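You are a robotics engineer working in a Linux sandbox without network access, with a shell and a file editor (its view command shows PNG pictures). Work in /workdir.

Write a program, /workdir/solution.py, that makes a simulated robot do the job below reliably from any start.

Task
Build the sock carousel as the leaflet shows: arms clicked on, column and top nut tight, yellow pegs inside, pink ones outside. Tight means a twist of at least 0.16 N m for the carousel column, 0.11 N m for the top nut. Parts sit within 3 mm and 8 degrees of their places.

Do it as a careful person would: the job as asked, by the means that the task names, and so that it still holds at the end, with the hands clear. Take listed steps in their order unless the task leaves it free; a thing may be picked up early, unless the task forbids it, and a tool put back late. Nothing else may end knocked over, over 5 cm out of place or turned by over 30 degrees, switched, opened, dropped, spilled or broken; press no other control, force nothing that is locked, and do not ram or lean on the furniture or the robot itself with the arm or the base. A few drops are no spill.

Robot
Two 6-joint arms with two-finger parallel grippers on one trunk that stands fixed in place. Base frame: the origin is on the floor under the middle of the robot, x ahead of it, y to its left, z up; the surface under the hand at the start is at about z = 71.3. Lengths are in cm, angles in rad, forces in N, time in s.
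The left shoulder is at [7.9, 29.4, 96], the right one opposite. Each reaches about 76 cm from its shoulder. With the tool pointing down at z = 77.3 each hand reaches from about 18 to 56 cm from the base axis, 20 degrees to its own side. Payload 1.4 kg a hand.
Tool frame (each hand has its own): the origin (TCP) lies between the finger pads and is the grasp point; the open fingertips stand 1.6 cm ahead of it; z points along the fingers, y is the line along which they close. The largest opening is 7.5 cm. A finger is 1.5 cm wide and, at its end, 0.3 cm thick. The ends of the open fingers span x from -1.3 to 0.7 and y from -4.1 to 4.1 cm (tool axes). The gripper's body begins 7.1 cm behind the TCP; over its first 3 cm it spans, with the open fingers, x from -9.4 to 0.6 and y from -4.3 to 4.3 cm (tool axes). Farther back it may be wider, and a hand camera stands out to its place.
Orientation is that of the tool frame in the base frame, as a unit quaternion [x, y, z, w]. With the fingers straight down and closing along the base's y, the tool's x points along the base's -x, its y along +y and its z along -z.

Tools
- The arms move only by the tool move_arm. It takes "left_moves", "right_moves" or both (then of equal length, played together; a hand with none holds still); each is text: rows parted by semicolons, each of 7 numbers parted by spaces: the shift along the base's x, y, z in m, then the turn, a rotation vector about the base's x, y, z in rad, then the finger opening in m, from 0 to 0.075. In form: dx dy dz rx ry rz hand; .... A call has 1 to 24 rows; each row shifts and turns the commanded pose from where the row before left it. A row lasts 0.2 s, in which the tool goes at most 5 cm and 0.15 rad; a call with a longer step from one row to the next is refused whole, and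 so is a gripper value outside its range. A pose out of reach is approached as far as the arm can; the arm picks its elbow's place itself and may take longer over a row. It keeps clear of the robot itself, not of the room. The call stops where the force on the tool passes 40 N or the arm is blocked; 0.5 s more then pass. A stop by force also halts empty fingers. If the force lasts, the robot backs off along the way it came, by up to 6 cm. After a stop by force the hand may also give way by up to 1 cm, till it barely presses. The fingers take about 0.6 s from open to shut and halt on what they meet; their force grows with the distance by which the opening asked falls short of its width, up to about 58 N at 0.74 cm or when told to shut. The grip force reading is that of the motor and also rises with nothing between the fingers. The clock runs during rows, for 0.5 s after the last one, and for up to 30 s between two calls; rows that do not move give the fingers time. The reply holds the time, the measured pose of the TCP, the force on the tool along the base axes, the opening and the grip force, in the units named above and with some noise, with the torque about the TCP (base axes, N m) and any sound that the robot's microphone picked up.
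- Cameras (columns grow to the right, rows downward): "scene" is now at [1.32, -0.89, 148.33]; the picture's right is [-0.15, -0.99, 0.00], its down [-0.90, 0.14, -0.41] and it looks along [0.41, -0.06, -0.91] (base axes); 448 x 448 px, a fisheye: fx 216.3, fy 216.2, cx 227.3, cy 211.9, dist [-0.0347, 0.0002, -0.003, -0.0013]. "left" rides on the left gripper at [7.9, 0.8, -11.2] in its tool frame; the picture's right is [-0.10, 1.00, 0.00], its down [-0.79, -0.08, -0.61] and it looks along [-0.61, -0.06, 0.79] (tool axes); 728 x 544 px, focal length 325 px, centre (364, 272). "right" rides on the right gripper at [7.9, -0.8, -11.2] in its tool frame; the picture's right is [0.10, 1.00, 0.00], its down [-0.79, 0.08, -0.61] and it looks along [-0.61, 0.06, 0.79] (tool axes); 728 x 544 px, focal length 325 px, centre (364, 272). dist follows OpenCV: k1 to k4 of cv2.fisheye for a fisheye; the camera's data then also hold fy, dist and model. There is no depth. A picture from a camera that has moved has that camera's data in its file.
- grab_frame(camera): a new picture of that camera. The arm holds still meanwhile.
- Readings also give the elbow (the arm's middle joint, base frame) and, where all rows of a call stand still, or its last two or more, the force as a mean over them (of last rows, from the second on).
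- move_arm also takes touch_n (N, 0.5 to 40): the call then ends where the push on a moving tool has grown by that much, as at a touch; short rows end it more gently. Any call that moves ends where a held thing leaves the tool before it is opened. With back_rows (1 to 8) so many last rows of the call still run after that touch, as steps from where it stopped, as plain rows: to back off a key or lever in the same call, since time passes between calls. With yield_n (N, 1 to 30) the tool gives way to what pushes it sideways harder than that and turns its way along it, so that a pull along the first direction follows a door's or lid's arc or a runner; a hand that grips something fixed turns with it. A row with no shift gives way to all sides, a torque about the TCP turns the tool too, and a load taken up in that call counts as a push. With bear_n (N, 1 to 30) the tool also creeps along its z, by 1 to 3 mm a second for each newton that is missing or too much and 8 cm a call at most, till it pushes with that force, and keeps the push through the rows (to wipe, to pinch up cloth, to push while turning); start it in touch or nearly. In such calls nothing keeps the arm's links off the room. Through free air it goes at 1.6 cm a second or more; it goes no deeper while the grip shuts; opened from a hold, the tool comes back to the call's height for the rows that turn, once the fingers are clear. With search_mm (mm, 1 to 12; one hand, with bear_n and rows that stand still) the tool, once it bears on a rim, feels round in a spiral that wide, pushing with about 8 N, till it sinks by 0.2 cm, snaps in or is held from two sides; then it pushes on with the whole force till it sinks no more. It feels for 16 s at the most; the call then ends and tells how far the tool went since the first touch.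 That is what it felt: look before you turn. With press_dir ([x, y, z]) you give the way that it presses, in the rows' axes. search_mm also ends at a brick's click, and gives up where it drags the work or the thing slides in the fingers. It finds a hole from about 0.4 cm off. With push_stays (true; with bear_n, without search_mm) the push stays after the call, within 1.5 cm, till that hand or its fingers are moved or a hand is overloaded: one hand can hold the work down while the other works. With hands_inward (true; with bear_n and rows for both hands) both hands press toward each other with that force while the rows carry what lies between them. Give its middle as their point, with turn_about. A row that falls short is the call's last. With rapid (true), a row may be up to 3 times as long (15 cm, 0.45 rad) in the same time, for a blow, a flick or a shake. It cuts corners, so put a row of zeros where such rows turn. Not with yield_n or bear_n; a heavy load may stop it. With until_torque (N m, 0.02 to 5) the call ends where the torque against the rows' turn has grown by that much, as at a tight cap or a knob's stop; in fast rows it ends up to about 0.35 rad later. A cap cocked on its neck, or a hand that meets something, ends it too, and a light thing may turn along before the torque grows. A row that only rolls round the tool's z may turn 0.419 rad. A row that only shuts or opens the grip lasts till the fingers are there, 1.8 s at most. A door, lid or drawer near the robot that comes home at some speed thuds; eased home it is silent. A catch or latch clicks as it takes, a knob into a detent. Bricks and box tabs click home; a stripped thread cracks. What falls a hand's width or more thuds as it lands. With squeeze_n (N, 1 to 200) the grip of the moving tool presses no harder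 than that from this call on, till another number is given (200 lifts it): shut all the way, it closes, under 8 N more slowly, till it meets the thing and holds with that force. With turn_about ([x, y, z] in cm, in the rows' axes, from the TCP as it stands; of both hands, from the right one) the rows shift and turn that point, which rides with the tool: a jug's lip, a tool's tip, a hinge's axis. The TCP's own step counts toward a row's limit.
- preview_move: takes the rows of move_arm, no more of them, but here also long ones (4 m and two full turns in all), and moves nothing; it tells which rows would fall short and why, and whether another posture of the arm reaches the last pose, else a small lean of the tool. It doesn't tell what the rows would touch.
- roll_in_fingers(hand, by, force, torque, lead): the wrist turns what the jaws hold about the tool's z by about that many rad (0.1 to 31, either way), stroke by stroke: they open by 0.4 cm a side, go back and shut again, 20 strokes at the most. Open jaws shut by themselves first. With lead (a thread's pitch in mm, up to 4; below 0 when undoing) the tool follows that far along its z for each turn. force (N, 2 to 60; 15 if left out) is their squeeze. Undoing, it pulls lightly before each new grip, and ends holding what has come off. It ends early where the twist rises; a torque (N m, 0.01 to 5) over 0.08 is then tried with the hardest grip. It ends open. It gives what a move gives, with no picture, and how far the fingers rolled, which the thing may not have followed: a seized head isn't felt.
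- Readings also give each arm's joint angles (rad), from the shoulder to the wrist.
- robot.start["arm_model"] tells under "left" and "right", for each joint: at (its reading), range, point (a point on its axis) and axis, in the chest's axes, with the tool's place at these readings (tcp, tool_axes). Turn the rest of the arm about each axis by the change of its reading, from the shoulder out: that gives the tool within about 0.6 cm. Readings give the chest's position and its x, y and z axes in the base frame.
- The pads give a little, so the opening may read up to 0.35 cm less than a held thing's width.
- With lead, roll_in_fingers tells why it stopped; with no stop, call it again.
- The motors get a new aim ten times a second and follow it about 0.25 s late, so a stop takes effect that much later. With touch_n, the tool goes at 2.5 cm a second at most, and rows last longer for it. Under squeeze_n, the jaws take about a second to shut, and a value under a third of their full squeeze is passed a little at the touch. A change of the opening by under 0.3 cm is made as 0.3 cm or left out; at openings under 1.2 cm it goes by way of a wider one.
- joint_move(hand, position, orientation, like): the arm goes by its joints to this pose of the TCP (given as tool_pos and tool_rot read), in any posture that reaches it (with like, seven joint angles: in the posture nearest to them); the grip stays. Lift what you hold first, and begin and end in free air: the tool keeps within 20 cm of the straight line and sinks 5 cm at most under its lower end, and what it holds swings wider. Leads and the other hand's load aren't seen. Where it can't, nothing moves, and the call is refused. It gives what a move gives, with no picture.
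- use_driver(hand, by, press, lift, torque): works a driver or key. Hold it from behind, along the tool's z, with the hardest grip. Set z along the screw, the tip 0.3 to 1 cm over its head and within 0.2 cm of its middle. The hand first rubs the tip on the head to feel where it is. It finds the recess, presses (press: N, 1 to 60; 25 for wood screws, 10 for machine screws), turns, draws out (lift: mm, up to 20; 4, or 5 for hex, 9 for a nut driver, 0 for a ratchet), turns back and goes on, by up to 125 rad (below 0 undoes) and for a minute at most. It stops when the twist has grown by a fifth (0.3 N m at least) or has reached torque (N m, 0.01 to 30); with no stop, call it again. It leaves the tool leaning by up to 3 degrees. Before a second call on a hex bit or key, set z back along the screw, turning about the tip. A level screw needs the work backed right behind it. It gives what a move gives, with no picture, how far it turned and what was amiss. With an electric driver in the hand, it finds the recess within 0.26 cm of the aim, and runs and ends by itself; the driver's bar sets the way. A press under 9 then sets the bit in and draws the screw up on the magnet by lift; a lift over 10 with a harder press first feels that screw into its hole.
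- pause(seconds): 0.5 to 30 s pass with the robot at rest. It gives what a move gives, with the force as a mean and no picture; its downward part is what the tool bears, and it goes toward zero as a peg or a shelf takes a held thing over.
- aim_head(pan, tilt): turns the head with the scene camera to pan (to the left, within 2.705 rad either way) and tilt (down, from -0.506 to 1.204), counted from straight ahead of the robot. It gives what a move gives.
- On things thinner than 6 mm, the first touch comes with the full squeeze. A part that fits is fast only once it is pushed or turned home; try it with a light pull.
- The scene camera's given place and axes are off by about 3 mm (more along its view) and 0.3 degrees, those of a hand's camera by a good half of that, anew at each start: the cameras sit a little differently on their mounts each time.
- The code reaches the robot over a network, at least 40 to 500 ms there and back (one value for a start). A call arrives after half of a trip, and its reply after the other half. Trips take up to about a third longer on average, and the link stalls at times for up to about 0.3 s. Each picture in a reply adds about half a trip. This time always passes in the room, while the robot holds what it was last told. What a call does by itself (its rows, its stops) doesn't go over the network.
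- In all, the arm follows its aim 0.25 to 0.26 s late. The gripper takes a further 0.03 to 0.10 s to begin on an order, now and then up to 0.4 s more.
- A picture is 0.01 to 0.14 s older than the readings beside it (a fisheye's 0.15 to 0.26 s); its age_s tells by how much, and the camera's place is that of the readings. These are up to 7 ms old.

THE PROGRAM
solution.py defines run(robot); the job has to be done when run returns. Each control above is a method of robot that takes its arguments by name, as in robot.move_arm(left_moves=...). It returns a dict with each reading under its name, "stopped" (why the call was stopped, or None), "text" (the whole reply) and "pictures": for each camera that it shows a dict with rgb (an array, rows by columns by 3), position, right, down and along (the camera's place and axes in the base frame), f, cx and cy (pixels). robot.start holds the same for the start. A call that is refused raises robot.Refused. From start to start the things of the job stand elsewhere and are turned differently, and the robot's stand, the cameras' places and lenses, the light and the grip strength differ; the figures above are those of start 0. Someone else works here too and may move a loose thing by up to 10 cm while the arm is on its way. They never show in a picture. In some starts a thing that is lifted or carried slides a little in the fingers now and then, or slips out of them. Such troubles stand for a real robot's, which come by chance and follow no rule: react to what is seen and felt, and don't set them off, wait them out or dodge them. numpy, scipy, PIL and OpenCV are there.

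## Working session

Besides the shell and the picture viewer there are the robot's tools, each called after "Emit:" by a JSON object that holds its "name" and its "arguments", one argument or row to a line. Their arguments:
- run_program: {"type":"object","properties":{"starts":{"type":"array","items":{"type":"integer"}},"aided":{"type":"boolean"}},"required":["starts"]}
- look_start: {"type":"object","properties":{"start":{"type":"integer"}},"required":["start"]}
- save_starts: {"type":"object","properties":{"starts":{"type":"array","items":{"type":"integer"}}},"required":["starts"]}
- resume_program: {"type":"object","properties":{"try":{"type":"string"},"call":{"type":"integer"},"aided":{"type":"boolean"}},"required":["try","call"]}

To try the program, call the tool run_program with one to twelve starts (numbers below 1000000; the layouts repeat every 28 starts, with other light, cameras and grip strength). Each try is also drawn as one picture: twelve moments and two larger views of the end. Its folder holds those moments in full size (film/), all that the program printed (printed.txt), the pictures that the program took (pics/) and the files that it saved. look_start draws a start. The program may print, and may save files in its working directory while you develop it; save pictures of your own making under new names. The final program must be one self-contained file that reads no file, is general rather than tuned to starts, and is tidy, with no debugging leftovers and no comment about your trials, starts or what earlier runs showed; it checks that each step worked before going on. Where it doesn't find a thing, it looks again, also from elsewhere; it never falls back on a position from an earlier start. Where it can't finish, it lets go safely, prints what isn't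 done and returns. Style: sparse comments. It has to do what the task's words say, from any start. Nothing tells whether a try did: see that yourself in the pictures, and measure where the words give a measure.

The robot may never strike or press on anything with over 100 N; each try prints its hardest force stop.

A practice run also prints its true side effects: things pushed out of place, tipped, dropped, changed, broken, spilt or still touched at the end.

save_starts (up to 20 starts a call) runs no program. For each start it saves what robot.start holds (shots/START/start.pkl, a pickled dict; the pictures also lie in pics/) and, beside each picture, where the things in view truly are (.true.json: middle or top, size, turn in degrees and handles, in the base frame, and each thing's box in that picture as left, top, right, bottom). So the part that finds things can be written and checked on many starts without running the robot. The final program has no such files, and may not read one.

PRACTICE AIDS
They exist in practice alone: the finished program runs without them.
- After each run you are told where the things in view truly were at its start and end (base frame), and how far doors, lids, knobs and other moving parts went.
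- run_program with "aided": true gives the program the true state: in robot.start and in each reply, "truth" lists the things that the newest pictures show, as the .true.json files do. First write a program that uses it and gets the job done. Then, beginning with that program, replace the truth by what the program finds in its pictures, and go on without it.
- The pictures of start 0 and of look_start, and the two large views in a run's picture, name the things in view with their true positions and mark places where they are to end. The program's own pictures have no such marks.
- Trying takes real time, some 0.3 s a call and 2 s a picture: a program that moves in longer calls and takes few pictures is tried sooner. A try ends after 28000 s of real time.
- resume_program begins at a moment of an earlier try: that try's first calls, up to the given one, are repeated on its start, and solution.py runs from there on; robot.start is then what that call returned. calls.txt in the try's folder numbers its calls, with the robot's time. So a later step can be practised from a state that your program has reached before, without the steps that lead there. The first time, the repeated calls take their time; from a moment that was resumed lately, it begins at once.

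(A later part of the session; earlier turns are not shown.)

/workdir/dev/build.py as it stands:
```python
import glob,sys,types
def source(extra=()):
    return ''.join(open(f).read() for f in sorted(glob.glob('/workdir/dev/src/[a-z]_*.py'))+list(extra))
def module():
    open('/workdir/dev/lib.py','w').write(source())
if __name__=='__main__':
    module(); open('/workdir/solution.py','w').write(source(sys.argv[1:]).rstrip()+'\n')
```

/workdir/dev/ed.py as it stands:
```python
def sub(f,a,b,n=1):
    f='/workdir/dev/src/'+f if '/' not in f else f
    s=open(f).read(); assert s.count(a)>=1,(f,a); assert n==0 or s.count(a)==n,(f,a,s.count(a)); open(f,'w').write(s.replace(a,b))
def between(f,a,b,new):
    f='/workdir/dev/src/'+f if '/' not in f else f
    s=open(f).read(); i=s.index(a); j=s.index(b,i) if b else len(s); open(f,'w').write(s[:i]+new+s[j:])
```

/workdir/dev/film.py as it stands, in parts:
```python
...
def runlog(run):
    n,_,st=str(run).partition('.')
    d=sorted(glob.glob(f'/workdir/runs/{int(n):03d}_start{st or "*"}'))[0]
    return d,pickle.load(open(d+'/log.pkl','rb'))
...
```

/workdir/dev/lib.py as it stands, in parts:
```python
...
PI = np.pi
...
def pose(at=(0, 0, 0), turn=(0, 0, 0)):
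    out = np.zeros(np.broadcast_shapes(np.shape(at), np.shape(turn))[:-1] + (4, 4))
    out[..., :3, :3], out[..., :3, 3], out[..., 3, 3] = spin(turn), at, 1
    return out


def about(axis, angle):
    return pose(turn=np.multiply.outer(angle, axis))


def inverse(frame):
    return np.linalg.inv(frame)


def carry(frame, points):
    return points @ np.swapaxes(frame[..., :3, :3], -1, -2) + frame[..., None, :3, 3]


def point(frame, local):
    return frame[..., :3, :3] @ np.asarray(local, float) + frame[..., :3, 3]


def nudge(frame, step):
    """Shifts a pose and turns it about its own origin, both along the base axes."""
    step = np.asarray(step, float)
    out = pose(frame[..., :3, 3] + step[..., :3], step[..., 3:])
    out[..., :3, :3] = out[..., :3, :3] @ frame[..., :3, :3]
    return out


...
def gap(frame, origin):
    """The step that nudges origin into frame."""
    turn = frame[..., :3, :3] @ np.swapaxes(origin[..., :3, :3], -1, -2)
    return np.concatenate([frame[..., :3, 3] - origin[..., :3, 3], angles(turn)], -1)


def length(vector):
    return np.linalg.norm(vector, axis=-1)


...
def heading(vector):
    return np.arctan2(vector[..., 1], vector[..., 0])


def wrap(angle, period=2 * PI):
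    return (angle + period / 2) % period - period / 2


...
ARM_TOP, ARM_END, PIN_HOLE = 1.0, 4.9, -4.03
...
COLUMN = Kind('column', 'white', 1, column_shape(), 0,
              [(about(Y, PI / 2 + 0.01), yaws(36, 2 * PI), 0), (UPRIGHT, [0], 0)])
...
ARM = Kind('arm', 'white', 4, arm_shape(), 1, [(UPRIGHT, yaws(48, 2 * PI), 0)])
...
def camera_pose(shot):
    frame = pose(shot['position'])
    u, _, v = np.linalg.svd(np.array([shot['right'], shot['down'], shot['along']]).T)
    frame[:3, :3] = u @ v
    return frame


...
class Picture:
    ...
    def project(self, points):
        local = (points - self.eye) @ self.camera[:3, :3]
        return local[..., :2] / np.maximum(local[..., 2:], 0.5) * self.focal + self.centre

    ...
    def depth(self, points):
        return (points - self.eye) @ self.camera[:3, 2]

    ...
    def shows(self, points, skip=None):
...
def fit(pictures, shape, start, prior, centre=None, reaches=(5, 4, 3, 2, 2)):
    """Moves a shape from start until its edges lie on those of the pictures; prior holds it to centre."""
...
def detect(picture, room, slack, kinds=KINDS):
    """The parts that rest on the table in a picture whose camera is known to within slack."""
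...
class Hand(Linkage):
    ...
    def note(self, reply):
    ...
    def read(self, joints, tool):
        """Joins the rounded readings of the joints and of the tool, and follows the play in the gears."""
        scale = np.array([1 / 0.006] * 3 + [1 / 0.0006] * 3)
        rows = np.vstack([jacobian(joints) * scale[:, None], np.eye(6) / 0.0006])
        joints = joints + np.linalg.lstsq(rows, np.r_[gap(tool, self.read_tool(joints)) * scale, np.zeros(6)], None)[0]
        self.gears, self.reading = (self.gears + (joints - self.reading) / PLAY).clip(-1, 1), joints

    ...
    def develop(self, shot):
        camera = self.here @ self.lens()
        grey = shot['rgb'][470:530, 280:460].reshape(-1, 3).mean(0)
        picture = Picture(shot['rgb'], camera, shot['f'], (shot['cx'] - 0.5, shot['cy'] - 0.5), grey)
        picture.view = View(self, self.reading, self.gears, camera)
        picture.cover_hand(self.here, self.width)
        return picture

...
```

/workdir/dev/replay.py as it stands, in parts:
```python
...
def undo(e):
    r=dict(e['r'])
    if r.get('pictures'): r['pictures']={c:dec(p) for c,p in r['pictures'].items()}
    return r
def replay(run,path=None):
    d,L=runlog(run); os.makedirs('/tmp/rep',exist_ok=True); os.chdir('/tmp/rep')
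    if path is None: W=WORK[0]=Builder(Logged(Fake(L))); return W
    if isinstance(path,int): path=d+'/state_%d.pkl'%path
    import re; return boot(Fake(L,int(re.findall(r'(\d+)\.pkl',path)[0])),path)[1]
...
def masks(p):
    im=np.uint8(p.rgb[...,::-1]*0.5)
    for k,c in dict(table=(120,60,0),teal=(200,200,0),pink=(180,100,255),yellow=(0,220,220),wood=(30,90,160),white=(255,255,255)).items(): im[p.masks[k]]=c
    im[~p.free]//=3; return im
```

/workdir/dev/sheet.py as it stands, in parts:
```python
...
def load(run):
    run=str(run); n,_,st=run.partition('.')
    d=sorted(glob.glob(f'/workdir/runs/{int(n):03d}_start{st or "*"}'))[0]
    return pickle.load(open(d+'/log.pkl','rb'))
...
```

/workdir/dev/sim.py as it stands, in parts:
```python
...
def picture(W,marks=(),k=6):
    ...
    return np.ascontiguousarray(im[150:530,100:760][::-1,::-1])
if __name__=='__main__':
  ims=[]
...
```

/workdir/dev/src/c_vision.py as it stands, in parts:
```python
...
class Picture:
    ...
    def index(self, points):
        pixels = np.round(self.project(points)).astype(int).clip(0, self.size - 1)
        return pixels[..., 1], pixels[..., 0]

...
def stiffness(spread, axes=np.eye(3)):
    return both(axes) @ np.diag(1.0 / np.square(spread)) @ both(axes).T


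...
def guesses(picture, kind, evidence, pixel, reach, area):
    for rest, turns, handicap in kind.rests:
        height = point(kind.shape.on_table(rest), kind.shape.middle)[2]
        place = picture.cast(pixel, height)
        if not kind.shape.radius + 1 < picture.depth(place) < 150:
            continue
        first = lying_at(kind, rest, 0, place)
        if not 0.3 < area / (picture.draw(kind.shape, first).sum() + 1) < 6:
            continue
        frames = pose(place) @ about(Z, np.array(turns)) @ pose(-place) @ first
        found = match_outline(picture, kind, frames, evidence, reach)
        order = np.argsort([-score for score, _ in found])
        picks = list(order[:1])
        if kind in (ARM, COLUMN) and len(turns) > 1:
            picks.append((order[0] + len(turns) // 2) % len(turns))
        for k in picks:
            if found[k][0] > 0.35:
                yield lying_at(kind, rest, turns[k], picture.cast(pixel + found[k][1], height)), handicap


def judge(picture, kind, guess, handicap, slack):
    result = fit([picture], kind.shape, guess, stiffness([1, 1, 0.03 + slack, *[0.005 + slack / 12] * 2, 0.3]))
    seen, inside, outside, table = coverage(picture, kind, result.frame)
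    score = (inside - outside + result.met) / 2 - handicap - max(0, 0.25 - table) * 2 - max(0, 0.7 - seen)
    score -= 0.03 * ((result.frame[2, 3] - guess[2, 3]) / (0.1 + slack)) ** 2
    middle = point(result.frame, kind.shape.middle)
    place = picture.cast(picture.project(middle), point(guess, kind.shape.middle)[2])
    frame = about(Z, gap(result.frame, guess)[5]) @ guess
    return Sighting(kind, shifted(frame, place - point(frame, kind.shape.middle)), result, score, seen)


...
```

```bash
cd /workdir; sed -n 300,600p dev/src/h_build.py; cat /tmp/x.py; cat dev/go; cat dev/xlib.py dev/devrun.py
```

```text
        fitting, carousel = FITTINGS[kind], self.carousel
        self.travel(hand, hand.joints_for(shifted(move.target, (fitting.entry - fitting.rest + 1.8) * Z) @ inverse(hand.load.seat)))
        hand.heard = ''
        slot = self.enter(hand, move.index)
        tool = shifted(slot, fitting.rest * Z) @ inverse(hand.load.seat)
        if kind is ARM:
            if not self.click(hand, tool):
                raise Trouble('the arm does not click')
        elif kind in PEGS.values():
            self.press(hand, tool)
        else:
            hand.slide(tool, 0.6, push=2)
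        trace('seated', gap(hand.here, tool), hand.force, near(hand.robot, kind.name.split()[-1], slot[:3, 3], 3))
        self.let_go(hand, 4.5 * Z)
        carousel.filled.append((kind, move.index))
        carousel.update()
        picture = hand.look()
        LAST[:] = carousel.locate(picture, PI / 4 if kind is HUB else 0.4)
        debug(hand, picture, None, *LAST)

    def screw(self, kind):
        """Turns the part down stroke by stroke, and tightens it once it stops."""
        carousel, thread, opening = self.carousel, THREADS[kind], GRIPS[kind].widths[0] + 2.8
        hand = min(self.hands, key=lambda other: length(other.shoulder[:3, 3] - carousel.frame[:3, 3]))
        knob = FITTINGS[kind].slots[0] @ pose(thread.knob * Z)
        facing = heading(carousel.frame[:3, 3] - hand.shoulder[:3, 3])

        def come_over():
            self.travel(hand, hand.joints_for(tool_pose(point(carousel.frame @ knob, 5 * Z), facing, 0, -SWEEP)), opening)
            picture = hand.look()
            LAST[:] = carousel.locate(picture, PI / 4)
            debug(hand, picture, None, *LAST)
            tool = tool_pose((LAST[0].frame @ knob)[:3, 3], facing)
            hand.settle(shifted(tool, 2.5 * Z) @ about(Z, -SWEEP), 0.2, 2)
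            return tool
        tool = come_over()
        for count in range(thread.strokes + 10):
            level = shifted(tool, (0.1 + FITTINGS[kind].rest * max(0, 1 - count / thread.strokes)) * Z)
            if self.stroke(hand, level, opening, kind):
                continue
            hand.slide(shifted(hand.here, 4 * Z))
            tool = come_over()
            if self.tighten(hand, tool, opening, thread.twist):
                self.tight.add(kind)
                hand.slide(shifted(hand.here, 5 * Z))
                return
        raise Trouble('the %s does not get tight' % kind.name)

    @staticmethod
    def stroke(hand, tool, opening, kind):
        """Half a turn with a light grip; tells whether the part ran freely."""
        hand.slide(tool @ about(Z, -SWEEP))
        hand.stay(1, 0, squeeze_n=22)
        if hand.width < opening - 3.5:
            hand.stay(1, opening)
            raise Trouble('there is nothing to turn')
        rolls = np.linspace(-SWEEP, SWEEP, 15)[1:]
        free = hand.follow(hand.joints_for(tool @ about(Z, rolls)), 2, rapid=True, until_torque=0.11) and hand.torque[2] < 0.2
        trace('stroke', free, hand.joints[5], hand.torque, hand.force, hand.width, (hand.here - tool)[:3, 3], (hand.reply['stopped'] or '')[:70],
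              tr(hand.robot, kind.name.split()[-1])[-1:])
        hand.stay(1, opening)
        if free:
            hand.follow(hand.joints_for(tool @ about(Z, rolls[::-1] - 0.25)), rapid=True)
        return free

    @staticmethod
    def tighten(hand, tool, opening, twist):
        """Winds the wrist up little by little with a firm grip, leaning on the part; tells whether it bore the twist."""
        start = tool @ about(Z, -SWEEP)
        hand.slide(start)
        hand.settle(start, 0.2, 2)
        hand.stay(1, 0, squeeze_n=200)
        start, tight = hand.here, False
        for roll in np.arange(0, 0.5, 0.015):
            hand.follow(hand.joints_for(start @ about(Z, [roll, roll])), 8)
            trace('tighten', roll, hand.joints[5], hand.torque, hand.force, tr(hand.robot, 'column', 'nut', 'foot'), hand.heard)
            tight = hand.torque[2] > twist
            if tight or roll > 0.15 and hand.torque[2] < 0.17:
                break
        hand.follow(np.tile(hand.joints, (2, 1)) - 0.01 * np.eye(6)[5])
        hand.stay(2, opening)
        return tight

    def add(self, kind):
        if not self.search(kind, 1, 12):
            raise Trouble('the %s is not to be seen' % kind.name)
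        move = (not self.carousel.count(ARM) and self.rescue()) or self.choose(kind)
        for again in (True, True, False):
            if move.spin:
                trace('spin', move.spin)
                self.turn_hub(move.spin)
                move = self.choose(kind, again)
        self.carry_out(move)

    def carry_out(self, move):
        trace('move', move.part.kind.name, move.cost, move.hand.name, move.grip.leans, move.grip.costs, move.grip.widths, move.index, move.part.middle)
        if not move.grip.widths[0]:
            return self.drag(move)
        self.pick(move)
        if move.index is None:
            self.set_down(move.hand, move.target)
        else:
            self.mount(move)

    def put_back(self, hand):
        """Sets the load down where it came from, or else on a free spot."""
        load, heights = hand.load, self.heights()
        source = load.move.source
        for frame in [source, *self.stages(load.kind, source[:3, 3], heights)]:
            cost, target = self.access(hand, variants(load.kind, frame), load.move.grip, heights, False)
            if np.isfinite(cost[0]) and heights.clearance(carry(frame, cloud(load.kind.shape, 0.8)) + 0.2 * Z) >= 0.3:
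                return self.set_down(hand, target[0])
        raise Trouble('no room to put the %s down' % load.kind.name)

    def recover(self):
        """Empties the hands, lifts them clear and takes stock."""
        for hand in self.hands:
            kind, low = hand.load and hand.load.kind, self.heights().clearance(carry(hand.here, hand.points())) < 2
            if kind and not hand.holds():
                hand.stay(2, max(hand.width, hand.load.width) + 1.2)
                hand.load = None
            if low:
                hand.slide(shifted(hand.here, 4 * Z), 0.8)
            if hand.load:
                self.put_back(hand)
            elif kind:
                self.scan(hand)
                self.search(kind, self.loose(kind), 5)

    def attempt(self, step, *arguments):
        """Tries a step until it goes through."""
        for self.doubt in range(8):
            try:
                if self.doubt:
                    self.recover()
                return step(*arguments)
            except (Trouble, self.robot.Refused) as trouble:
                print('Trying again:', trouble)
                trace('TROUBLE', trouble)
        raise Trouble('too many setbacks')

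    def look_round(self):
        self.take_in(self.overview(), 0.3)
        for hand in self.hands:
            self.survey(hand, 8)
        for kind in KINDS[:-1]:
            self.search(kind, kind.count, 4)
        if not self.map.sure(FOOT):
            raise Trouble('the foot is not to be seen')
        foot = self.map.sure(FOOT)[0]
        self.map.parts.remove(foot)
        self.carousel, self.tight = Carousel(foot.middle), set()

    def build(self):
        if not self.carousel:
            self.attempt(self.look_round)
            checkpoint(self)
        for kind in FITTINGS:
            while self.loose(kind):
                self.attempt(self.add, kind)
                checkpoint(self)
            if kind in THREADS and kind not in self.tight:
                self.attempt(self.screw, kind)
                checkpoint(self)
        self.park(self.hands)

    def endings(self, kind, spins):
        """For each hand and grip, the best way to hold a part at a free slot, with the hub spun by one of spins."""
        carousel, grips, best = self.carousel, GRIPS[kind], {}
        free = [index for index in range(kind.count) if (kind, index) not in carousel.filled]
        spun = carousel.spun
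        for angle in spins:
            carousel.spun = about(Z, angle) @ spun
            heights = self.heights()
            goals = np.array([variants(kind, shifted(carousel.slot(kind, index), FITTINGS[kind].rest * Z)) for index in free])
            for hand in self.hands:
                costs, targets = self.access(hand, goals.reshape(-1, 4, 4), grips, heights, False)
                costs += grips.costs + (SPIN + 0.2 * abs(angle)) * bool(angle) + self.doubt * self.random.random(len(costs))
                for k in np.flatnonzero(np.isfinite(costs)):
                    index = free[length(goals[:, 0, :3, 3] - targets[k][:3, 3]).argmin()]
                    if (hand, k) not in best or costs[k] < best[hand, k].cost:
                        best[hand, k] = Move(costs[k], None, hand, grips[[k]], None, targets[k], index, angle)
        carousel.spun = spun
        return list(best.values())

    def choose(self, kind, may_spin=True):
        """The next move toward fitting a part of this kind: straight, else by a new grip, else by clearing room."""
        may_spin = may_spin and kind in ON_HUB and self.carousel.count(ARM)
        ends = self.endings(kind, wrap(yaws(12, 2 * PI)) if may_spin else [0.0])
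        if not ends:
            raise Trouble('no hand can put the %s in its place' % kind.name)
        parts = {part: self.heights(part) for part in self.map.sure(kind)[:self.loose(kind)]}
        moves = [move for part, heights in parts.items() for move in self.direct(part, ends, heights)]
        if cheapest(moves) > DETOUR + 2.5 + self.doubt:
            for part, heights in parts.items():
                def onward(frame):
                    moved = replace(part, frame=frame)
                    return min(cheapest(self.direct(moved, ends, heights)), FAR + self.remoteness(moved.middle))
                moves += self.detours(part, onward)
                if cheapest(moves) > 9:
                    moves += self.shifts(part, onward)
        for part in parts:
            if cheapest(moves) >= FAR:
                moves += self.clearings(part)
        if not moves:
            raise Trouble('no hand can take hold of the %s' % kind.name)
        return min(moves, key=lambda move: move.cost)

    def rescue(self):
        """A move for a part that the finished carousel would shut in, if there is one."""
        for part in self.map.parts:
            if part.kind in (NUT, *ON_HUB) and length(part.middle - self.carousel.frame[:3, 3]) < 24:
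                outlook = self.outlook(part)
                moves = self.detours(part, outlook) if outlook(part.frame) > 4 else []
                if cheapest(moves) < FAR:
                    return min(moves, key=lambda move: move.cost)
        return None

    def turn_hub(self, angle):
        """Leads an arm round between the open fingers, by as much of angle as a hand can."""
        carousel, heights, options = self.carousel, self.heights(), []
        surroundings = Heights(self.ground)
        turns = carousel.frame @ about(Z, np.linspace(0, angle, 13)) @ inverse(carousel.frame)
        for hand, (kind, index) in product(self.hands, carousel.filled):
            if kind is ARM:
                frame = carousel.slot(ARM, index)
                for cost, grip in zip(self.access(hand, frame[None], STRADDLES, heights, False)[0] + STRADDLES.costs, STRADDLES.frames):
                    joints = hand.joints_for(shifted(turns[:, None] @ frame @ grip, np.outer([0, 4], Z)))
                    steps = np.cumprod(surroundings.arm_clearance(hand, joints, hand_points(3.5)).min(1) >= 1).sum()
                    options.append((cost - 0.5 * steps, steps, hand, index, grip))
        cost, steps, hand, index, grip = min(options, key=lambda option: option[0])
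        if not np.isfinite(cost) or steps < 3:
            raise Trouble('no hand can turn the hub')
        self.travel(hand, hand.joints_for(shifted(carousel.slot(ARM, index) @ grip, 4 * Z)), 3.5)
        tool = self.aim_at(hand, ARM, index, 0.2) @ grip
        hand.settle(shifted(tool, 2.5 * Z), 0.3, 2)
        hand.slide(tool)
        angle *= (steps - 1) / 12
        arc = carousel.frame @ about(Z, np.linspace(0, angle, int(abs(angle) / 0.1) + 2)) @ inverse(carousel.frame) @ tool
        joints = hand.joints_for(arc)
        hand.follow(joints[np.cumprod(hand.leeway(joints) > -0.02) > 0])
        carousel.spun = about(Z, angle) @ carousel.spun
        hand.slide(shifted(hand.here, 4 * Z))
        self.aim_at(hand, ARM, index, 0.4)

    def aim_at(self, hand, kind, index, turn):
        picture = hand.look()
        slot = self.carousel.sight(picture, kind, index, turn)
        debug(hand, picture, None, *LAST)
        return slot
def test(W,kind):
    part=max(W.map.of(kind),key=lambda p:W.remoteness(p.middle))
    for k in range(2):
        ms=W.shifts(part,lambda f:W.remoteness(f[:3,3])*0.3)
        if not ms:
            ms=W.clearings(part)
        m=min(ms,key=lambda m:m.cost); print(np.degrees(m.hand.joints_for(m.source@m.grip.frames[0])))
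        W.carry_out(m); part=min(W.map.of(kind),key=lambda p:length(p.middle-part.middle))
#!/bin/bash
# dev/go [RUN CALL [code]] : build solution.py that resumes from a saved state (or runs from the start)
cd /workdir
if [ -n "$1" ]; then d=$(ls -d runs/$(printf %03d ${1%%.*})_start$( [[ $1 == *.* ]] && echo ${1##*.} || echo '*')); echo $d; boot="robot,W=boot(robot,'/workdir/$d/state_$2.pkl')"; else boot="robot=Logged(robot); W=WORK[0]=Builder(robot)"; fi
cat > /tmp/main.py <<EOT
def run(robot):
    $boot
    try:
        ${3:-W.build()}
    except Exception: traceback.print_exc(file=sys.stdout)
    robot.save()
EOT
python3 dev/build.py dev/devrun.py dev/xlib.py /tmp/x.py /tmp/main.py && python3 -c "import solution" && python3 -m pyflakes solution.py 2>/dev/null | head
def tr(robot,*words): return [(x['centre'],x['yaw'],x['tilt'],x['foot_top_z'][0]) for w in words for x in true_things(robot,w) if 'thumb' not in x['name']]
def near(robot,word,p,r=4): return [(x['centre'],x['yaw'],x['tilt'],x['foot_top_z'][0]) for x in true_things(robot,word) if length(np.array(x['centre'])[:2]-p[:2])<r and x['centre'][2]>p[2]-5]
def trace(*a):
    W=WORK[0]
    print('[%d]'%W.robot.n if W else '',*['%.2f'%x if isinstance(x,float) else x for x in a])
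def say(h,tag,word=None):
    r=h.reply; t=r['text']; extra=[l for l in t.split('\n') if not l.startswith(('left','right','time','chest','head'))]
    print('[%d] %s t=%.0f'%(h.robot.n,tag,r['time_s']),h.here[:3,3],'lag',np.round((h.joints-h.aim)*100,1),'w %.2f F'%h.width,h.force,'T',h.torque,'|',' '.join(extra)[:200],near(h.robot,word,h.here[:3,3]) if word else '')
def boot(robot,path):
    import re
    robot=Logged(robot,int(re.findall(r'(\d+)\.pkl',path)[0])); W=load_state(path,robot); WORK[0]=W
    for h in W.hands:
        if not hasattr(h,'gears'): h.gears=np.tanh((h.aim-h.reading)/0.003); h.heard=''
    for v in W.map.views:
        if not hasattr(v,'gears'): v.gears=None if v.lag is None else np.tanh(v.lag/0.003); W.map.old=True
    if W.map.__dict__.pop('old',0): W.map.adjust()
    W.__dict__.setdefault('tight',{COLUMN}); W.doubt=0
    for h in W.hands: h.__dict__.setdefault('last_held',np.full(3,-100.))
    if W.carousel: W.carousel.update()
    if hasattr(W.room,'frame'):
        L=pickle.load(open(path.rsplit('/',1)[0]+'/log.pkl','rb')); p=[e['r']['pictures']['scene'] for e in L['log'] if e['kw'].get('camera')=='scene'][0]
        W.room=W.map.room=Room(plan_view(dict(p,rgb=cv2.imdecode(p['rgb'],1)))); W.ground=Heights.ground(W.room,W.hands)
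    return robot,W
def checkpoint(W,loud=True):
    dump_state(W,'state_%d.pkl'%W.robot.n); print('== state %d t=%.0f cpu=%.0f'%(W.robot.n,max(h.reply['time_s'] for h in W.hands),time.process_time()),[(k.name,i) for k,i in W.carousel.filled][-1:])
def report(W,robot=None):
    for q in W.map.parts: print('  %-11s'%q.kind.name,q.middle,'%.0f'%(heading(q.frame[:3,0 if q.upright else 2])*57.3),q.upright,q.looks,'%.2f'%q.merit)
def overlay(p,items,box=(164,30,564,400),sc=2):
    x0,y0,x1,y1=box
    im=cv2.resize(np.uint8(p.rgb[y0:y1,x0:x1,::-1]),None,fx=sc,fy=sc,interpolation=cv2.INTER_CUBIC); im=np.uint8(255*(im/255.)**0.7)
    for shape,frame,col in items:
        eye=point(inverse(frame),p.eye); pts,_,_=shape.edges(eye,3*length(eye-shape.middle)/p.focal); pts=carry(frame,pts); pts=pts[p.shows(pts,shape)]
        for u in (p.project(pts)-[x0,y0]+0.5)*sc-0.5: cv2.circle(im,(int(u[0]*16),int(u[1]*16)),12,col,-1,cv2.LINE_AA,4)
    return im
def debug(hand,p,a,b,c):
    W=WORK[0]; n=hand.robot.n; C=W.carousel
    im=overlay(p,([(hand.load.kind.shape,a.frame,(0,0,255))] if a else [])+[(C.stem,b.frame,(0,255,255))]+([(C.rotor,c.frame,(0,255,0))] if c else []))
    m=' '.join('%.2f/%d'%(x.met,x.count) for x in (a,b,c) if x)
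    cv2.putText(im,'%d %s'%(n,m),(5,25),0,0.8,(255,255,0),2); cv2.imwrite('ov_%04d.jpg'%n,im)
    print('   [%d] met'%n,m,'seat',hand.load.seat[:3,3] if a else '','dz %.2f'%(b.frame[2,3]-74),'spun',C.spun[:3,3],np.round(angles(C.spun[:3,:3])*57.3,1),[t[1:3] for t in tr(hand.robot,'hub')])
WORK=[None]
import pickle,time,sys,io,traceback
np.set_printoptions(precision=2,suppress=True,linewidth=200)
class Logged:
    def __init__(s,robot,base=0):
        s._r=robot; s.start=robot.start; s.Refused=robot.Refused; s.log=[]; s.n=base; s.truth=robot.start.get('truth')
    def __getattr__(s,name):
        def f(**kw):
            try: r=getattr(s._r,name)(**kw)
            except s.Refused as e:
                s.n+=1; s.log.append(dict(kind=name,kw=kw,refused=str(e),n=s.n)); raise
            s.n+=1; s.truth=r.get('truth',s.truth); d=dict(r)
            if d.get('pictures'): d['pictures']={c:dict(p,rgb=cv2.imencode('.png',p['rgb'])[1]) for c,p in d['pictures'].items()}
            s.log.append(dict(kind=name,kw=kw,r=d,n=s.n)); return r
        return f
    def save(s): pickle.dump(dict(start=s.start,log=s.log),open('log.pkl','wb'))
def _registry():
    g=globals(); reg={'kind%d'%i:k for i,k in enumerate(KINDS)}
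    reg.update({'cls'+n:v for n,v in g.items() if isinstance(v,type) and v.__module__==Hand.__module__})
    return reg
def dump_state(obj,name):
    reg={id(v):k for k,v in _registry().items()}
    class P(pickle.Pickler):
        def persistent_id(s,o):
            if isinstance(o,Logged): return 'robot'
            if isinstance(o,(Picture,Heights)): return 'none'
            return reg.get(id(o))
    P(open(name,'wb')).dump(obj)
def load_state(name,robot):
    reg=_registry(); reg['robot']=robot; reg['none']=None
    class U(pickle.Unpickler):
        def persistent_load(s,k): return reg[k]
    return U(open(name,'rb')).load()
def true_things(robot,word): return [t for t in robot.truth or [] if word in t['name']]
```

```bash
cd /workdir; cat dev/replay.py; cat dev/truthdb.py; cat dev/ed.py; ls runs | tail -40 | tr '\n' ' '
```

```text
"""from replay import *; W=replay('41', 'state path'): a robot that gives back the logged replies in their order"""
import sys,glob,os; sys.path.insert(0,'/workdir/dev')
import build
exec(build.source(['/workdir/dev/devrun.py','/workdir/dev/xlib.py','/tmp/x.py']))
from film import runlog,shots,dec
class End(Exception): pass
class Fake:
    class Refused(Exception): pass
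    def __init__(s,L,first=0): s.start=L['start']; s.L=[e for e in L['log'] if e['n']>first]; s.k=0
    def __getattr__(s,name):
        def f(**kw):
            if s.k>=len(s.L): raise End()
            e=s.L[s.k]; s.k+=1
            if e['kind']!=name: raise End('call %d: %s, logged %s'%(e['n'],name,e['kind']))
            if 'r' not in e: raise s.Refused(e['refused'])
            return undo(e)
        return f
def undo(e):
    r=dict(e['r'])
    if r.get('pictures'): r['pictures']={c:dec(p) for c,p in r['pictures'].items()}
    return r
def replay(run,path=None):
    d,L=runlog(run); os.makedirs('/tmp/rep',exist_ok=True); os.chdir('/tmp/rep')
    if path is None: W=WORK[0]=Builder(Logged(Fake(L))); return W
    if isinstance(path,int): path=d+'/state_%d.pkl'%path
    import re; return boot(Fake(L,int(re.findall(r'(\d+)\.pkl',path)[0])),path)[1]
def at(run,path,call):
    """the state at path, with the hands as they were at call, and that call's picture"""
    W=replay(run,path); d,L=runlog(run); pic=None
    for e in L['log']:
        if W.robot.n<e['n']<=call and 'r' in e:
            r=undo(e)
            if e['kind']!='grab_frame':
                for h in W.hands: h.note(r)
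            elif e['n']==call:
                c=e['kw']['camera']; h=W.hands[c=='right']; shot=r['pictures'][c]; W.robot.truth=r.get('truth')
                if c=='scene': return W,None,plan_view(shot)
                h.read(h.reading,camera_pose(shot)@inverse(h.mount)); return W,h,h.develop(shot)
def tile(ims,nc,name='/workdir/dev/a.png'):
    ims=list(ims)
    while len(ims)%nc: ims.append(0*ims[0])
    cv2.imwrite(name,np.vstack([np.hstack(ims[i:i+nc]) for i in range(0,len(ims),nc)]))
def masks(p):
    im=np.uint8(p.rgb[...,::-1]*0.5)
    for k,c in dict(table=(120,60,0),teal=(200,200,0),pink=(180,100,255),yellow=(0,220,220),wood=(30,90,160),white=(255,255,255)).items(): im[p.masks[k]]=c
    im[~p.free]//=3; return im
import sys,glob,pickle,json; sys.path.insert(0,'/workdir/dev')
from ov import *
DB={}
for d in sorted(glob.glob('/workdir/runs/03[789]_start*'),key=lambda d:int(d.split('start')[1])):
    s=int(d.split('start')[1]); L=pickle.load(open(d+'/log.pkl','rb')); T={}
    for r in [L['start']]+[e['r'] for e in L['log'] if 'r' in e]:
        for t in r.get('truth') or []: T[(t['name'],tuple(np.round(np.array(t['centre'])/0.7)))]=t
    st=glob.glob(d+'/state_*.pkl')[0]; W=state(st)
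    U=[]
    for t in T.values():
        if not any(u['name']==t['name'] and np.linalg.norm(np.array(u['centre'])-t['centre'])<0.5 for u in U): U.append(t)
    DB[s]=dict(things=U,state=st)
    NAMES={'carousel hub':HUB,'carousel arm':ARM,'yellow sock peg':PEGS['yellow'],'pink sock peg':PEGS['pink'],'carousel column':COLUMN,'top nut':NUT,'peg block':BLOCK}
    errs=[];msg=[];used=set()
    for t in U:
        if t['name'] in NAMES:
            c=np.array(t['centre']); ps=W.map.of(NAMES[t['name']]); p=min(ps,key=lambda p:length(p.middle-c),default=None)
            if p is None or length(p.middle-c)>2: msg.append('MISSING %s %s tilt %s'%(t['name'],c,t['tilt'])); continue
            used.add(p); errs.append((p.middle-c)[:2])
            if not(p.looks and p.merit>0.5): msg.append('unsure %s %s looks %d merit %.2f'%(t['name'],c,p.looks,p.merit))
            if p.kind is ARM and abs(wrap(heading(p.frame[:3,0])-np.radians(t['yaw'])))>0.1: msg.append('ARM YAW %s %.0f %.0f'%(c,heading(p.frame[:3,0])*57.3,t['yaw']))
            if t['tilt']>3 and p.kind is not COLUMN: msg.append('tilted %s %s %s'%(t['name'],c,t['tilt']))
    for p in W.map.parts:
        if p not in used: msg.append('GHOST %s %s %d %.2f'%(p.kind.name,p.middle,p.looks,p.merit))
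    errs=np.array(errs); print(s,len(errs),'mean',errs.mean(0),'max dev %.2f'%length(errs-errs.mean(0)).max(),*msg,sep=' | ')
pickle.dump(DB,open('/workdir/dev/truth.pkl','wb'))
def sub(f,a,b,n=1):
    f='/workdir/dev/src/'+f if '/' not in f else f
    s=open(f).read(); assert s.count(a)>=1,(f,a); assert n==0 or s.count(a)==n,(f,a,s.count(a)); open(f,'w').write(s.replace(a,b))
def between(f,a,b,new):
    f='/workdir/dev/src/'+f if '/' not in f else f
    s=open(f).read(); i=s.index(a); j=s.index(b,i) if b else len(s); open(f,'w').write(s[:i]+new+s[j:])
027_start1 028_start1 029_start1 030_start1 031_start1 032_start1 033_start1 034_start1 035_start1 036_start1 037_start0 037_start1 037_start2 037_start3 037_start4 037_start5 037_start6 037_start7 037_start8 037_start9 038_start10 038_start11 038_start12 038_start13 038_start14 038_start15 038_start16 038_start17 038_start18 039_start19 039_start20 039_start21 039_start22 039_start23 039_start24 039_start25 039_start26 039_start27 040_start16 041_start16 
```

```bash
cd /workdir; cat > dev/armdb.py <<'EOF'
import sys,pickle; sys.path.insert(0,'/workdir/dev')
from replay import *
DB=pickle.load(open('/workdir/dev/truth.pkl','rb'))
def pictures(s):
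    st=DB[s]['state']; run='%d.%d'%(int(st.split('/')[-2][:3]),s)
    W=replay(run,st); d,L=runlog(run)
    for e in L['log']:
        if 'r' not in e: continue
        r=undo(e)
        if e['kind']!='grab_frame':
            for h in W.hands: h.note(r)
        elif e['kw']['camera']!='scene':
            c=e['kw']['camera']; h=W.hands[c=='right']; shot=r['pictures'][c]
            h.read(h.reading,camera_pose(shot)@inverse(h.mount)); yield W,e['n'],h.develop(shot)
if __name__=='__main__':
    out=[]
    for s in map(int,sys.argv[2:]):
        for W,n,p in pictures(s):
            T=[t for t in DB[s]['things'] if t['name']=='carousel arm']
            for g in detect(p,W.room,0.25,[ARM,COLUMN]):
                if g.kind is not ARM: continue
                t=min(T,key=lambda t:length(np.array(t['centre'])[:2]-g.frame[:2,3]))
                if length(np.array(t['centre'])[:2]-g.frame[:2,3])>3: continue
                ok=abs(wrap(heading(g.frame[:3,0])-np.radians(t['yaw'])))<0.5
                f=g.fit.frame@about(Z,0 if ok else PI)
                xs,ys=np.meshgrid(np.arange(-6,6,0.04),np.arange(-1.4,1.4,0.04)); P=carry(f,np.c_[xs.ravel(),ys.ravel(),0*xs.ravel()+1])
                at=np.float32(p.project(P)).reshape(*xs.shape,2); im=cv2.remap(p.rgb,at[...,0],at[...,1],cv2.INTER_LINEAR)
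                out.append(dict(s=s,n=n,ok=ok,score=g.score,seen=g.seen,depth=float(p.depth(f[:3,3])),im=np.uint8(im),eye=point(inverse(f),p.eye),shown=p.shows(P).reshape(xs.shape),light=p.light))
    pickle.dump(out,open(sys.argv[1],'wb'))
EOF
(python3 dev/armdb.py /tmp/arm0.pkl 0 2 4 6 8 10 12 14 16 18 20 22 24 26 &  python3 dev/armdb.py /tmp/arm1.pkl 1 3 5 7 9 11 13 15 17 19 21 23 25 27; wait) 2>&1 | tail -5
python3 - <<'EOF'
import pickle,numpy as np,cv2
D=sum((pickle.load(open('/tmp/arm%d.pkl'%k,'rb')) for k in (0,1)),[])
print(len(D))
for lo,hi in ((0,18),(18,22),(22,28),(28,35),(35,45),(45,99)):
    E=[d for d in D if lo<=d['depth']<hi]; print(lo,hi,len(E),np.mean([d['ok'] for d in E]),np.mean([d['ok'] for d in E if d['seen']>0.95]))
B=sorted([d for d in D if not d['ok'] and d['depth']<32],key=lambda d:d['depth'])[:30]+[d for d in D if d['ok'] and d['depth']<26][::12][:18]
ims=[]
for d in B:
    im=d['im'][...,::-1].copy(); im[~d['shown']]//=2; cv2.putText(im,'%d/%d d%.0f s%.2f %s'%(d['s'],d['n'],d['depth'],d['score'],'ok' if d['ok'] else 'X'),(2,10),0,0.35,(0,0,255),1); ims.append(im)
while len(ims)%4: ims.append(0*ims[0])
cv2.imwrite('/workdir/dev/a.png',np.vstack([np.hstack(ims[i:i+4]) for i in range(0,len(ims),4)]))
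EOF
```

```text
933
0 18 37 0.8918918918918919 0.8888888888888888
18 22 80 0.9 0.9
22 28 340 0.9147058823529411 0.9113475177304965
28 35 313 0.8817891373801917 0.8973384030418251
35 45 130 0.8076923076923077 0.808695652173913
45 99 33 0.5757575757575758 0.5769230769230769
```

View /workdir/dev/a.png

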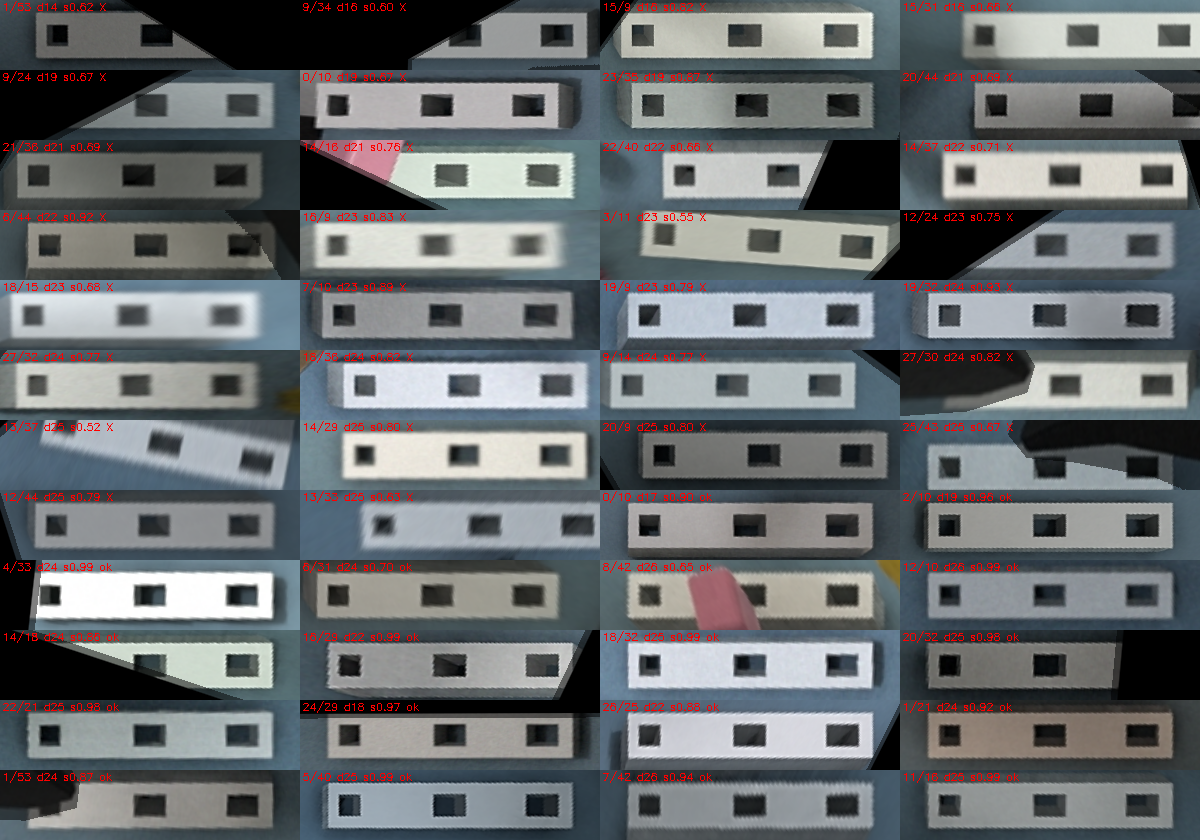

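```bash
cd /workdir; cat > /tmp/e.py <<'EOF'
import sys; sys.path.insert(0,'/workdir/dev')
from ed import *
sub('c_vision.py',"if kind in (ARM, COLUMN) and len(turns) > 1:","if kind is COLUMN and len(turns) > 1:")
sub('c_vision.py','''def judge(picture, kind, guess, handicap, slack):
    result = fit([picture], kind.shape, guess, stiffness([1, 1, 0.03 + slack, *[0.005 + slack / 12] * 2, 0.3]))
''','''def holes_shift(picture, frame):
    """The shift along an arm, and the turn end for end, that put its holes on the dark spots."""
    xs = np.arange(-160, 161) * 0.05
    points = carry(frame, np.vstack([np.outer(xs, X) + y * Y + ARM_TOP * Z for y in (0, -0.67, 0.67)]))
    shown = picture.shows(points).reshape(3, -1).all(0)
    light = picture.rgb[picture.index(points)].mean(1).reshape(3, -1) + 1
    dark = ((1 - light[0] / light[1:].min(0)).clip(0, 0.3) - 0.15) * shown
    white = (picture.masks['white'][picture.index(points)].reshape(3, -1)[1:].mean(0) - 0.5) * shown
    holes = sum(np.abs(xs - rim[:, 0].mean()) < np.ptp(rim[:, 0]) / 2 for rim, _ in ARM.shape.holes)[50:-50]
    scores = np.array([np.correlate(dark, holes[::way]) for way in (1, -1)])
    scores += 0.05 * np.correlate(white, np.abs(xs[50:-50]) < ARM_END)
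    flipped, step = np.unravel_index(scores.argmax(), scores.shape)
    return pose(0.05 * (step - 50) * X, PI * flipped * Z)


def judge(picture, kind, guess, handicap, slack):
    prior = stiffness([1, 1, 0.03 + slack, *[0.005 + slack / 12] * 2, 0.3])
    if kind is ARM:
        rough = fit([picture], kind.shape, guess, prior, reaches=(5, 4, 3)).frame
        guess = nudge(guess, gap(rough, guess) * [1, 1, 0, 0, 0, 1])
        guess = guess @ holes_shift(picture, guess)
    result = fit([picture], kind.shape, guess, prior)
''')
EOF
python3 /tmp/e.py
cat > /tmp/t.py <<'EOF'
import pickle,numpy as np,cv2
D=sum((pickle.load(open('/tmp/arm%d.pkl'%k,'rb')) for k in (0,1)),[])
print(len(D))
for lo,hi in ((0,18),(18,22),(22,28),(28,35),(35,45),(45,99)):
    E=[d for d in D if lo<=d['depth']<hi]; print(lo,hi,len(E),np.mean([d['ok'] for d in E]),np.mean([d['ok'] for d in E if d['seen']>0.95]),np.mean([d['score'] for d in E]))
B=sorted([d for d in D if not d['ok'] and d['depth']<40],key=lambda d:d['depth'])[:24]+sorted([d for d in D if d['ok'] and d['depth']<30],key=lambda d:d['score'])[:16]
ims=[]
for d in B:
    im=d['im'][...,::-1].copy(); im[~d['shown']]//=2; cv2.putText(im,'%d/%d d%.0f s%.2f %s'%(d['s'],d['n'],d['depth'],d['score'],'ok' if d['ok'] else 'X'),(2,10),0,0.35,(0,0,255),1); ims.append(im)
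while len(ims)%4: ims.append(0*ims[0])
cv2.imwrite('/workdir/dev/a.png',np.vstack([np.hstack(ims[i:i+4]) for i in range(0,len(ims),4)]))
EOF
time (python3 dev/armdb.py /tmp/arm0.pkl 0 2 4 6 8 10 12 14 16 18 20 22 24 26 &  python3 dev/armdb.py /tmp/arm1.pkl 1 3 5 7 9 11 13 15 17 19 21 23 25 27; wait) 2>&1 | tail -5; python3 /tmp/t.py
```

```text
933
0 18 35 0.9714285714285714 1.0 0.8901077346944666
18 22 81 0.9629629629629629 0.9423076923076923 0.9018677232586392
22 28 344 0.9796511627906976 0.9824561403508771 0.9174246056273356
28 35 313 0.9584664536741214 0.9543726235741445 0.8908405738221039
35 45 128 0.9296875 0.9285714285714286 0.8410829917359995
45 99 32 0.8125 0.8461538461538461 0.8006361981454043
real	1m35.179s
user	2m58.692s
sys	0m2.468s
```

View /workdir/dev/a.png

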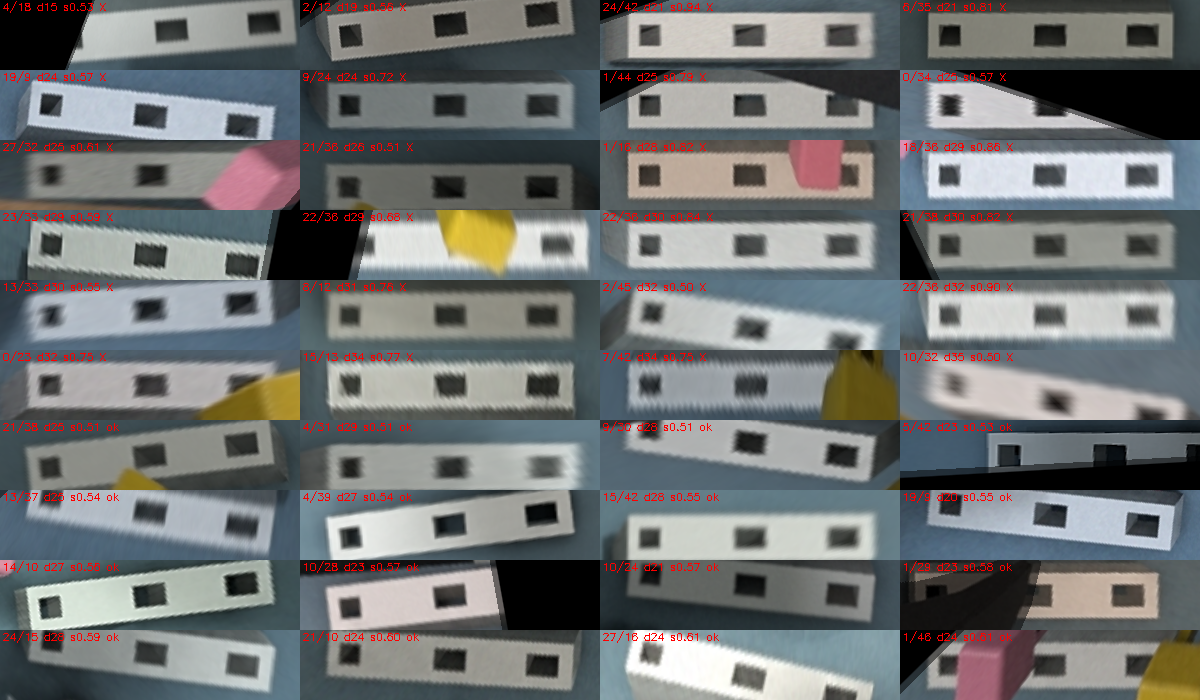

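```bash
cd /workdir; cat > /tmp/e.py <<'EOF'
import sys; sys.path.insert(0,'/workdir/dev')
from ed import *
between('c_vision.py','def holes_shift','    result = fit([picture], kind.shape, guess, prior)','''def match_holes(picture, frame):
    """An arm's pose near frame, perhaps end for end, in which its bright top and dark holes match best."""
    grid = np.dstack(np.meshgrid(np.arange(-80, 81), np.arange(-24, 25), ARM_TOP * 10)) / 10
    face = np.abs(grid[12:-12, 28:-28, :2])
    pattern = np.float32((face < [ARM_END, 0.85]).all(2)) * 0.6 + 0.4
    for rim, _ in ARM.shape.holes:
        pattern[(np.abs(grid[12:-12, 28:-28] - rim.mean(0)) <= np.ptp(rim, axis=0) / 2 + 0.01).all(2)] = 0
    options = []
    for trial in frame @ about(Z, np.linspace(-0.2, 0.2, 11)):
        spots = carry(trial, grid)
        at = np.float32(picture.project(spots))
        light = cv2.remap(picture.rgb, at[..., 0], at[..., 1], cv2.INTER_LINEAR).min(2)
        shown = picture.free[picture.index(spots)] & (light > 0)
        light = np.float32(np.where(shown, light, 0.8 * np.percentile(light * shown, 90)))
        for flip in (0, 1):
            scores = cv2.matchTemplate(light, pattern[:, ::1 - 2 * flip].copy(), cv2.TM_CCOEFF)
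            _, score, _, best = cv2.minMaxLoc(scores)
            options.append((score, trial @ pose([best[0] / 10 - 2.8, best[1] / 10 - 1.2, 0], PI * flip * Z)))
    return max(options, key=lambda option: option[0])[1]


def judge(picture, kind, guess, handicap, slack):
    guess = match_holes(picture, guess) if kind is ARM else guess
    prior = stiffness([1, 1, 0.03 + slack, *[0.005 + slack / 12] * 2, 0.3])
''')
EOF
python3 /tmp/e.py
time (python3 dev/armdb.py /tmp/arm0.pkl 0 2 4 6 8 10 12 14 16 18 20 22 24 26 &  python3 dev/armdb.py /tmp/arm1.pkl 1 3 5 7 9 11 13 15 17 19 21 23 25 27; wait) 2>&1 | tail -5; python3 /tmp/t.py
```

```text
1003
0 18 43 1.0 1.0 0.8974383874609054
18 22 93 0.989247311827957 1.0 0.8998315416267713
22 28 363 0.9889807162534435 0.9900332225913622 0.9183925061365614
28 35 339 1.0 1.0 0.8920017942409837
35 45 133 0.9849624060150376 0.9827586206896551 0.8525838753763461
45 99 32 0.9375 0.9615384615384616 0.8100308626117025
real	1m54.651s
user	3m36.206s
sys	0m2.230s
```

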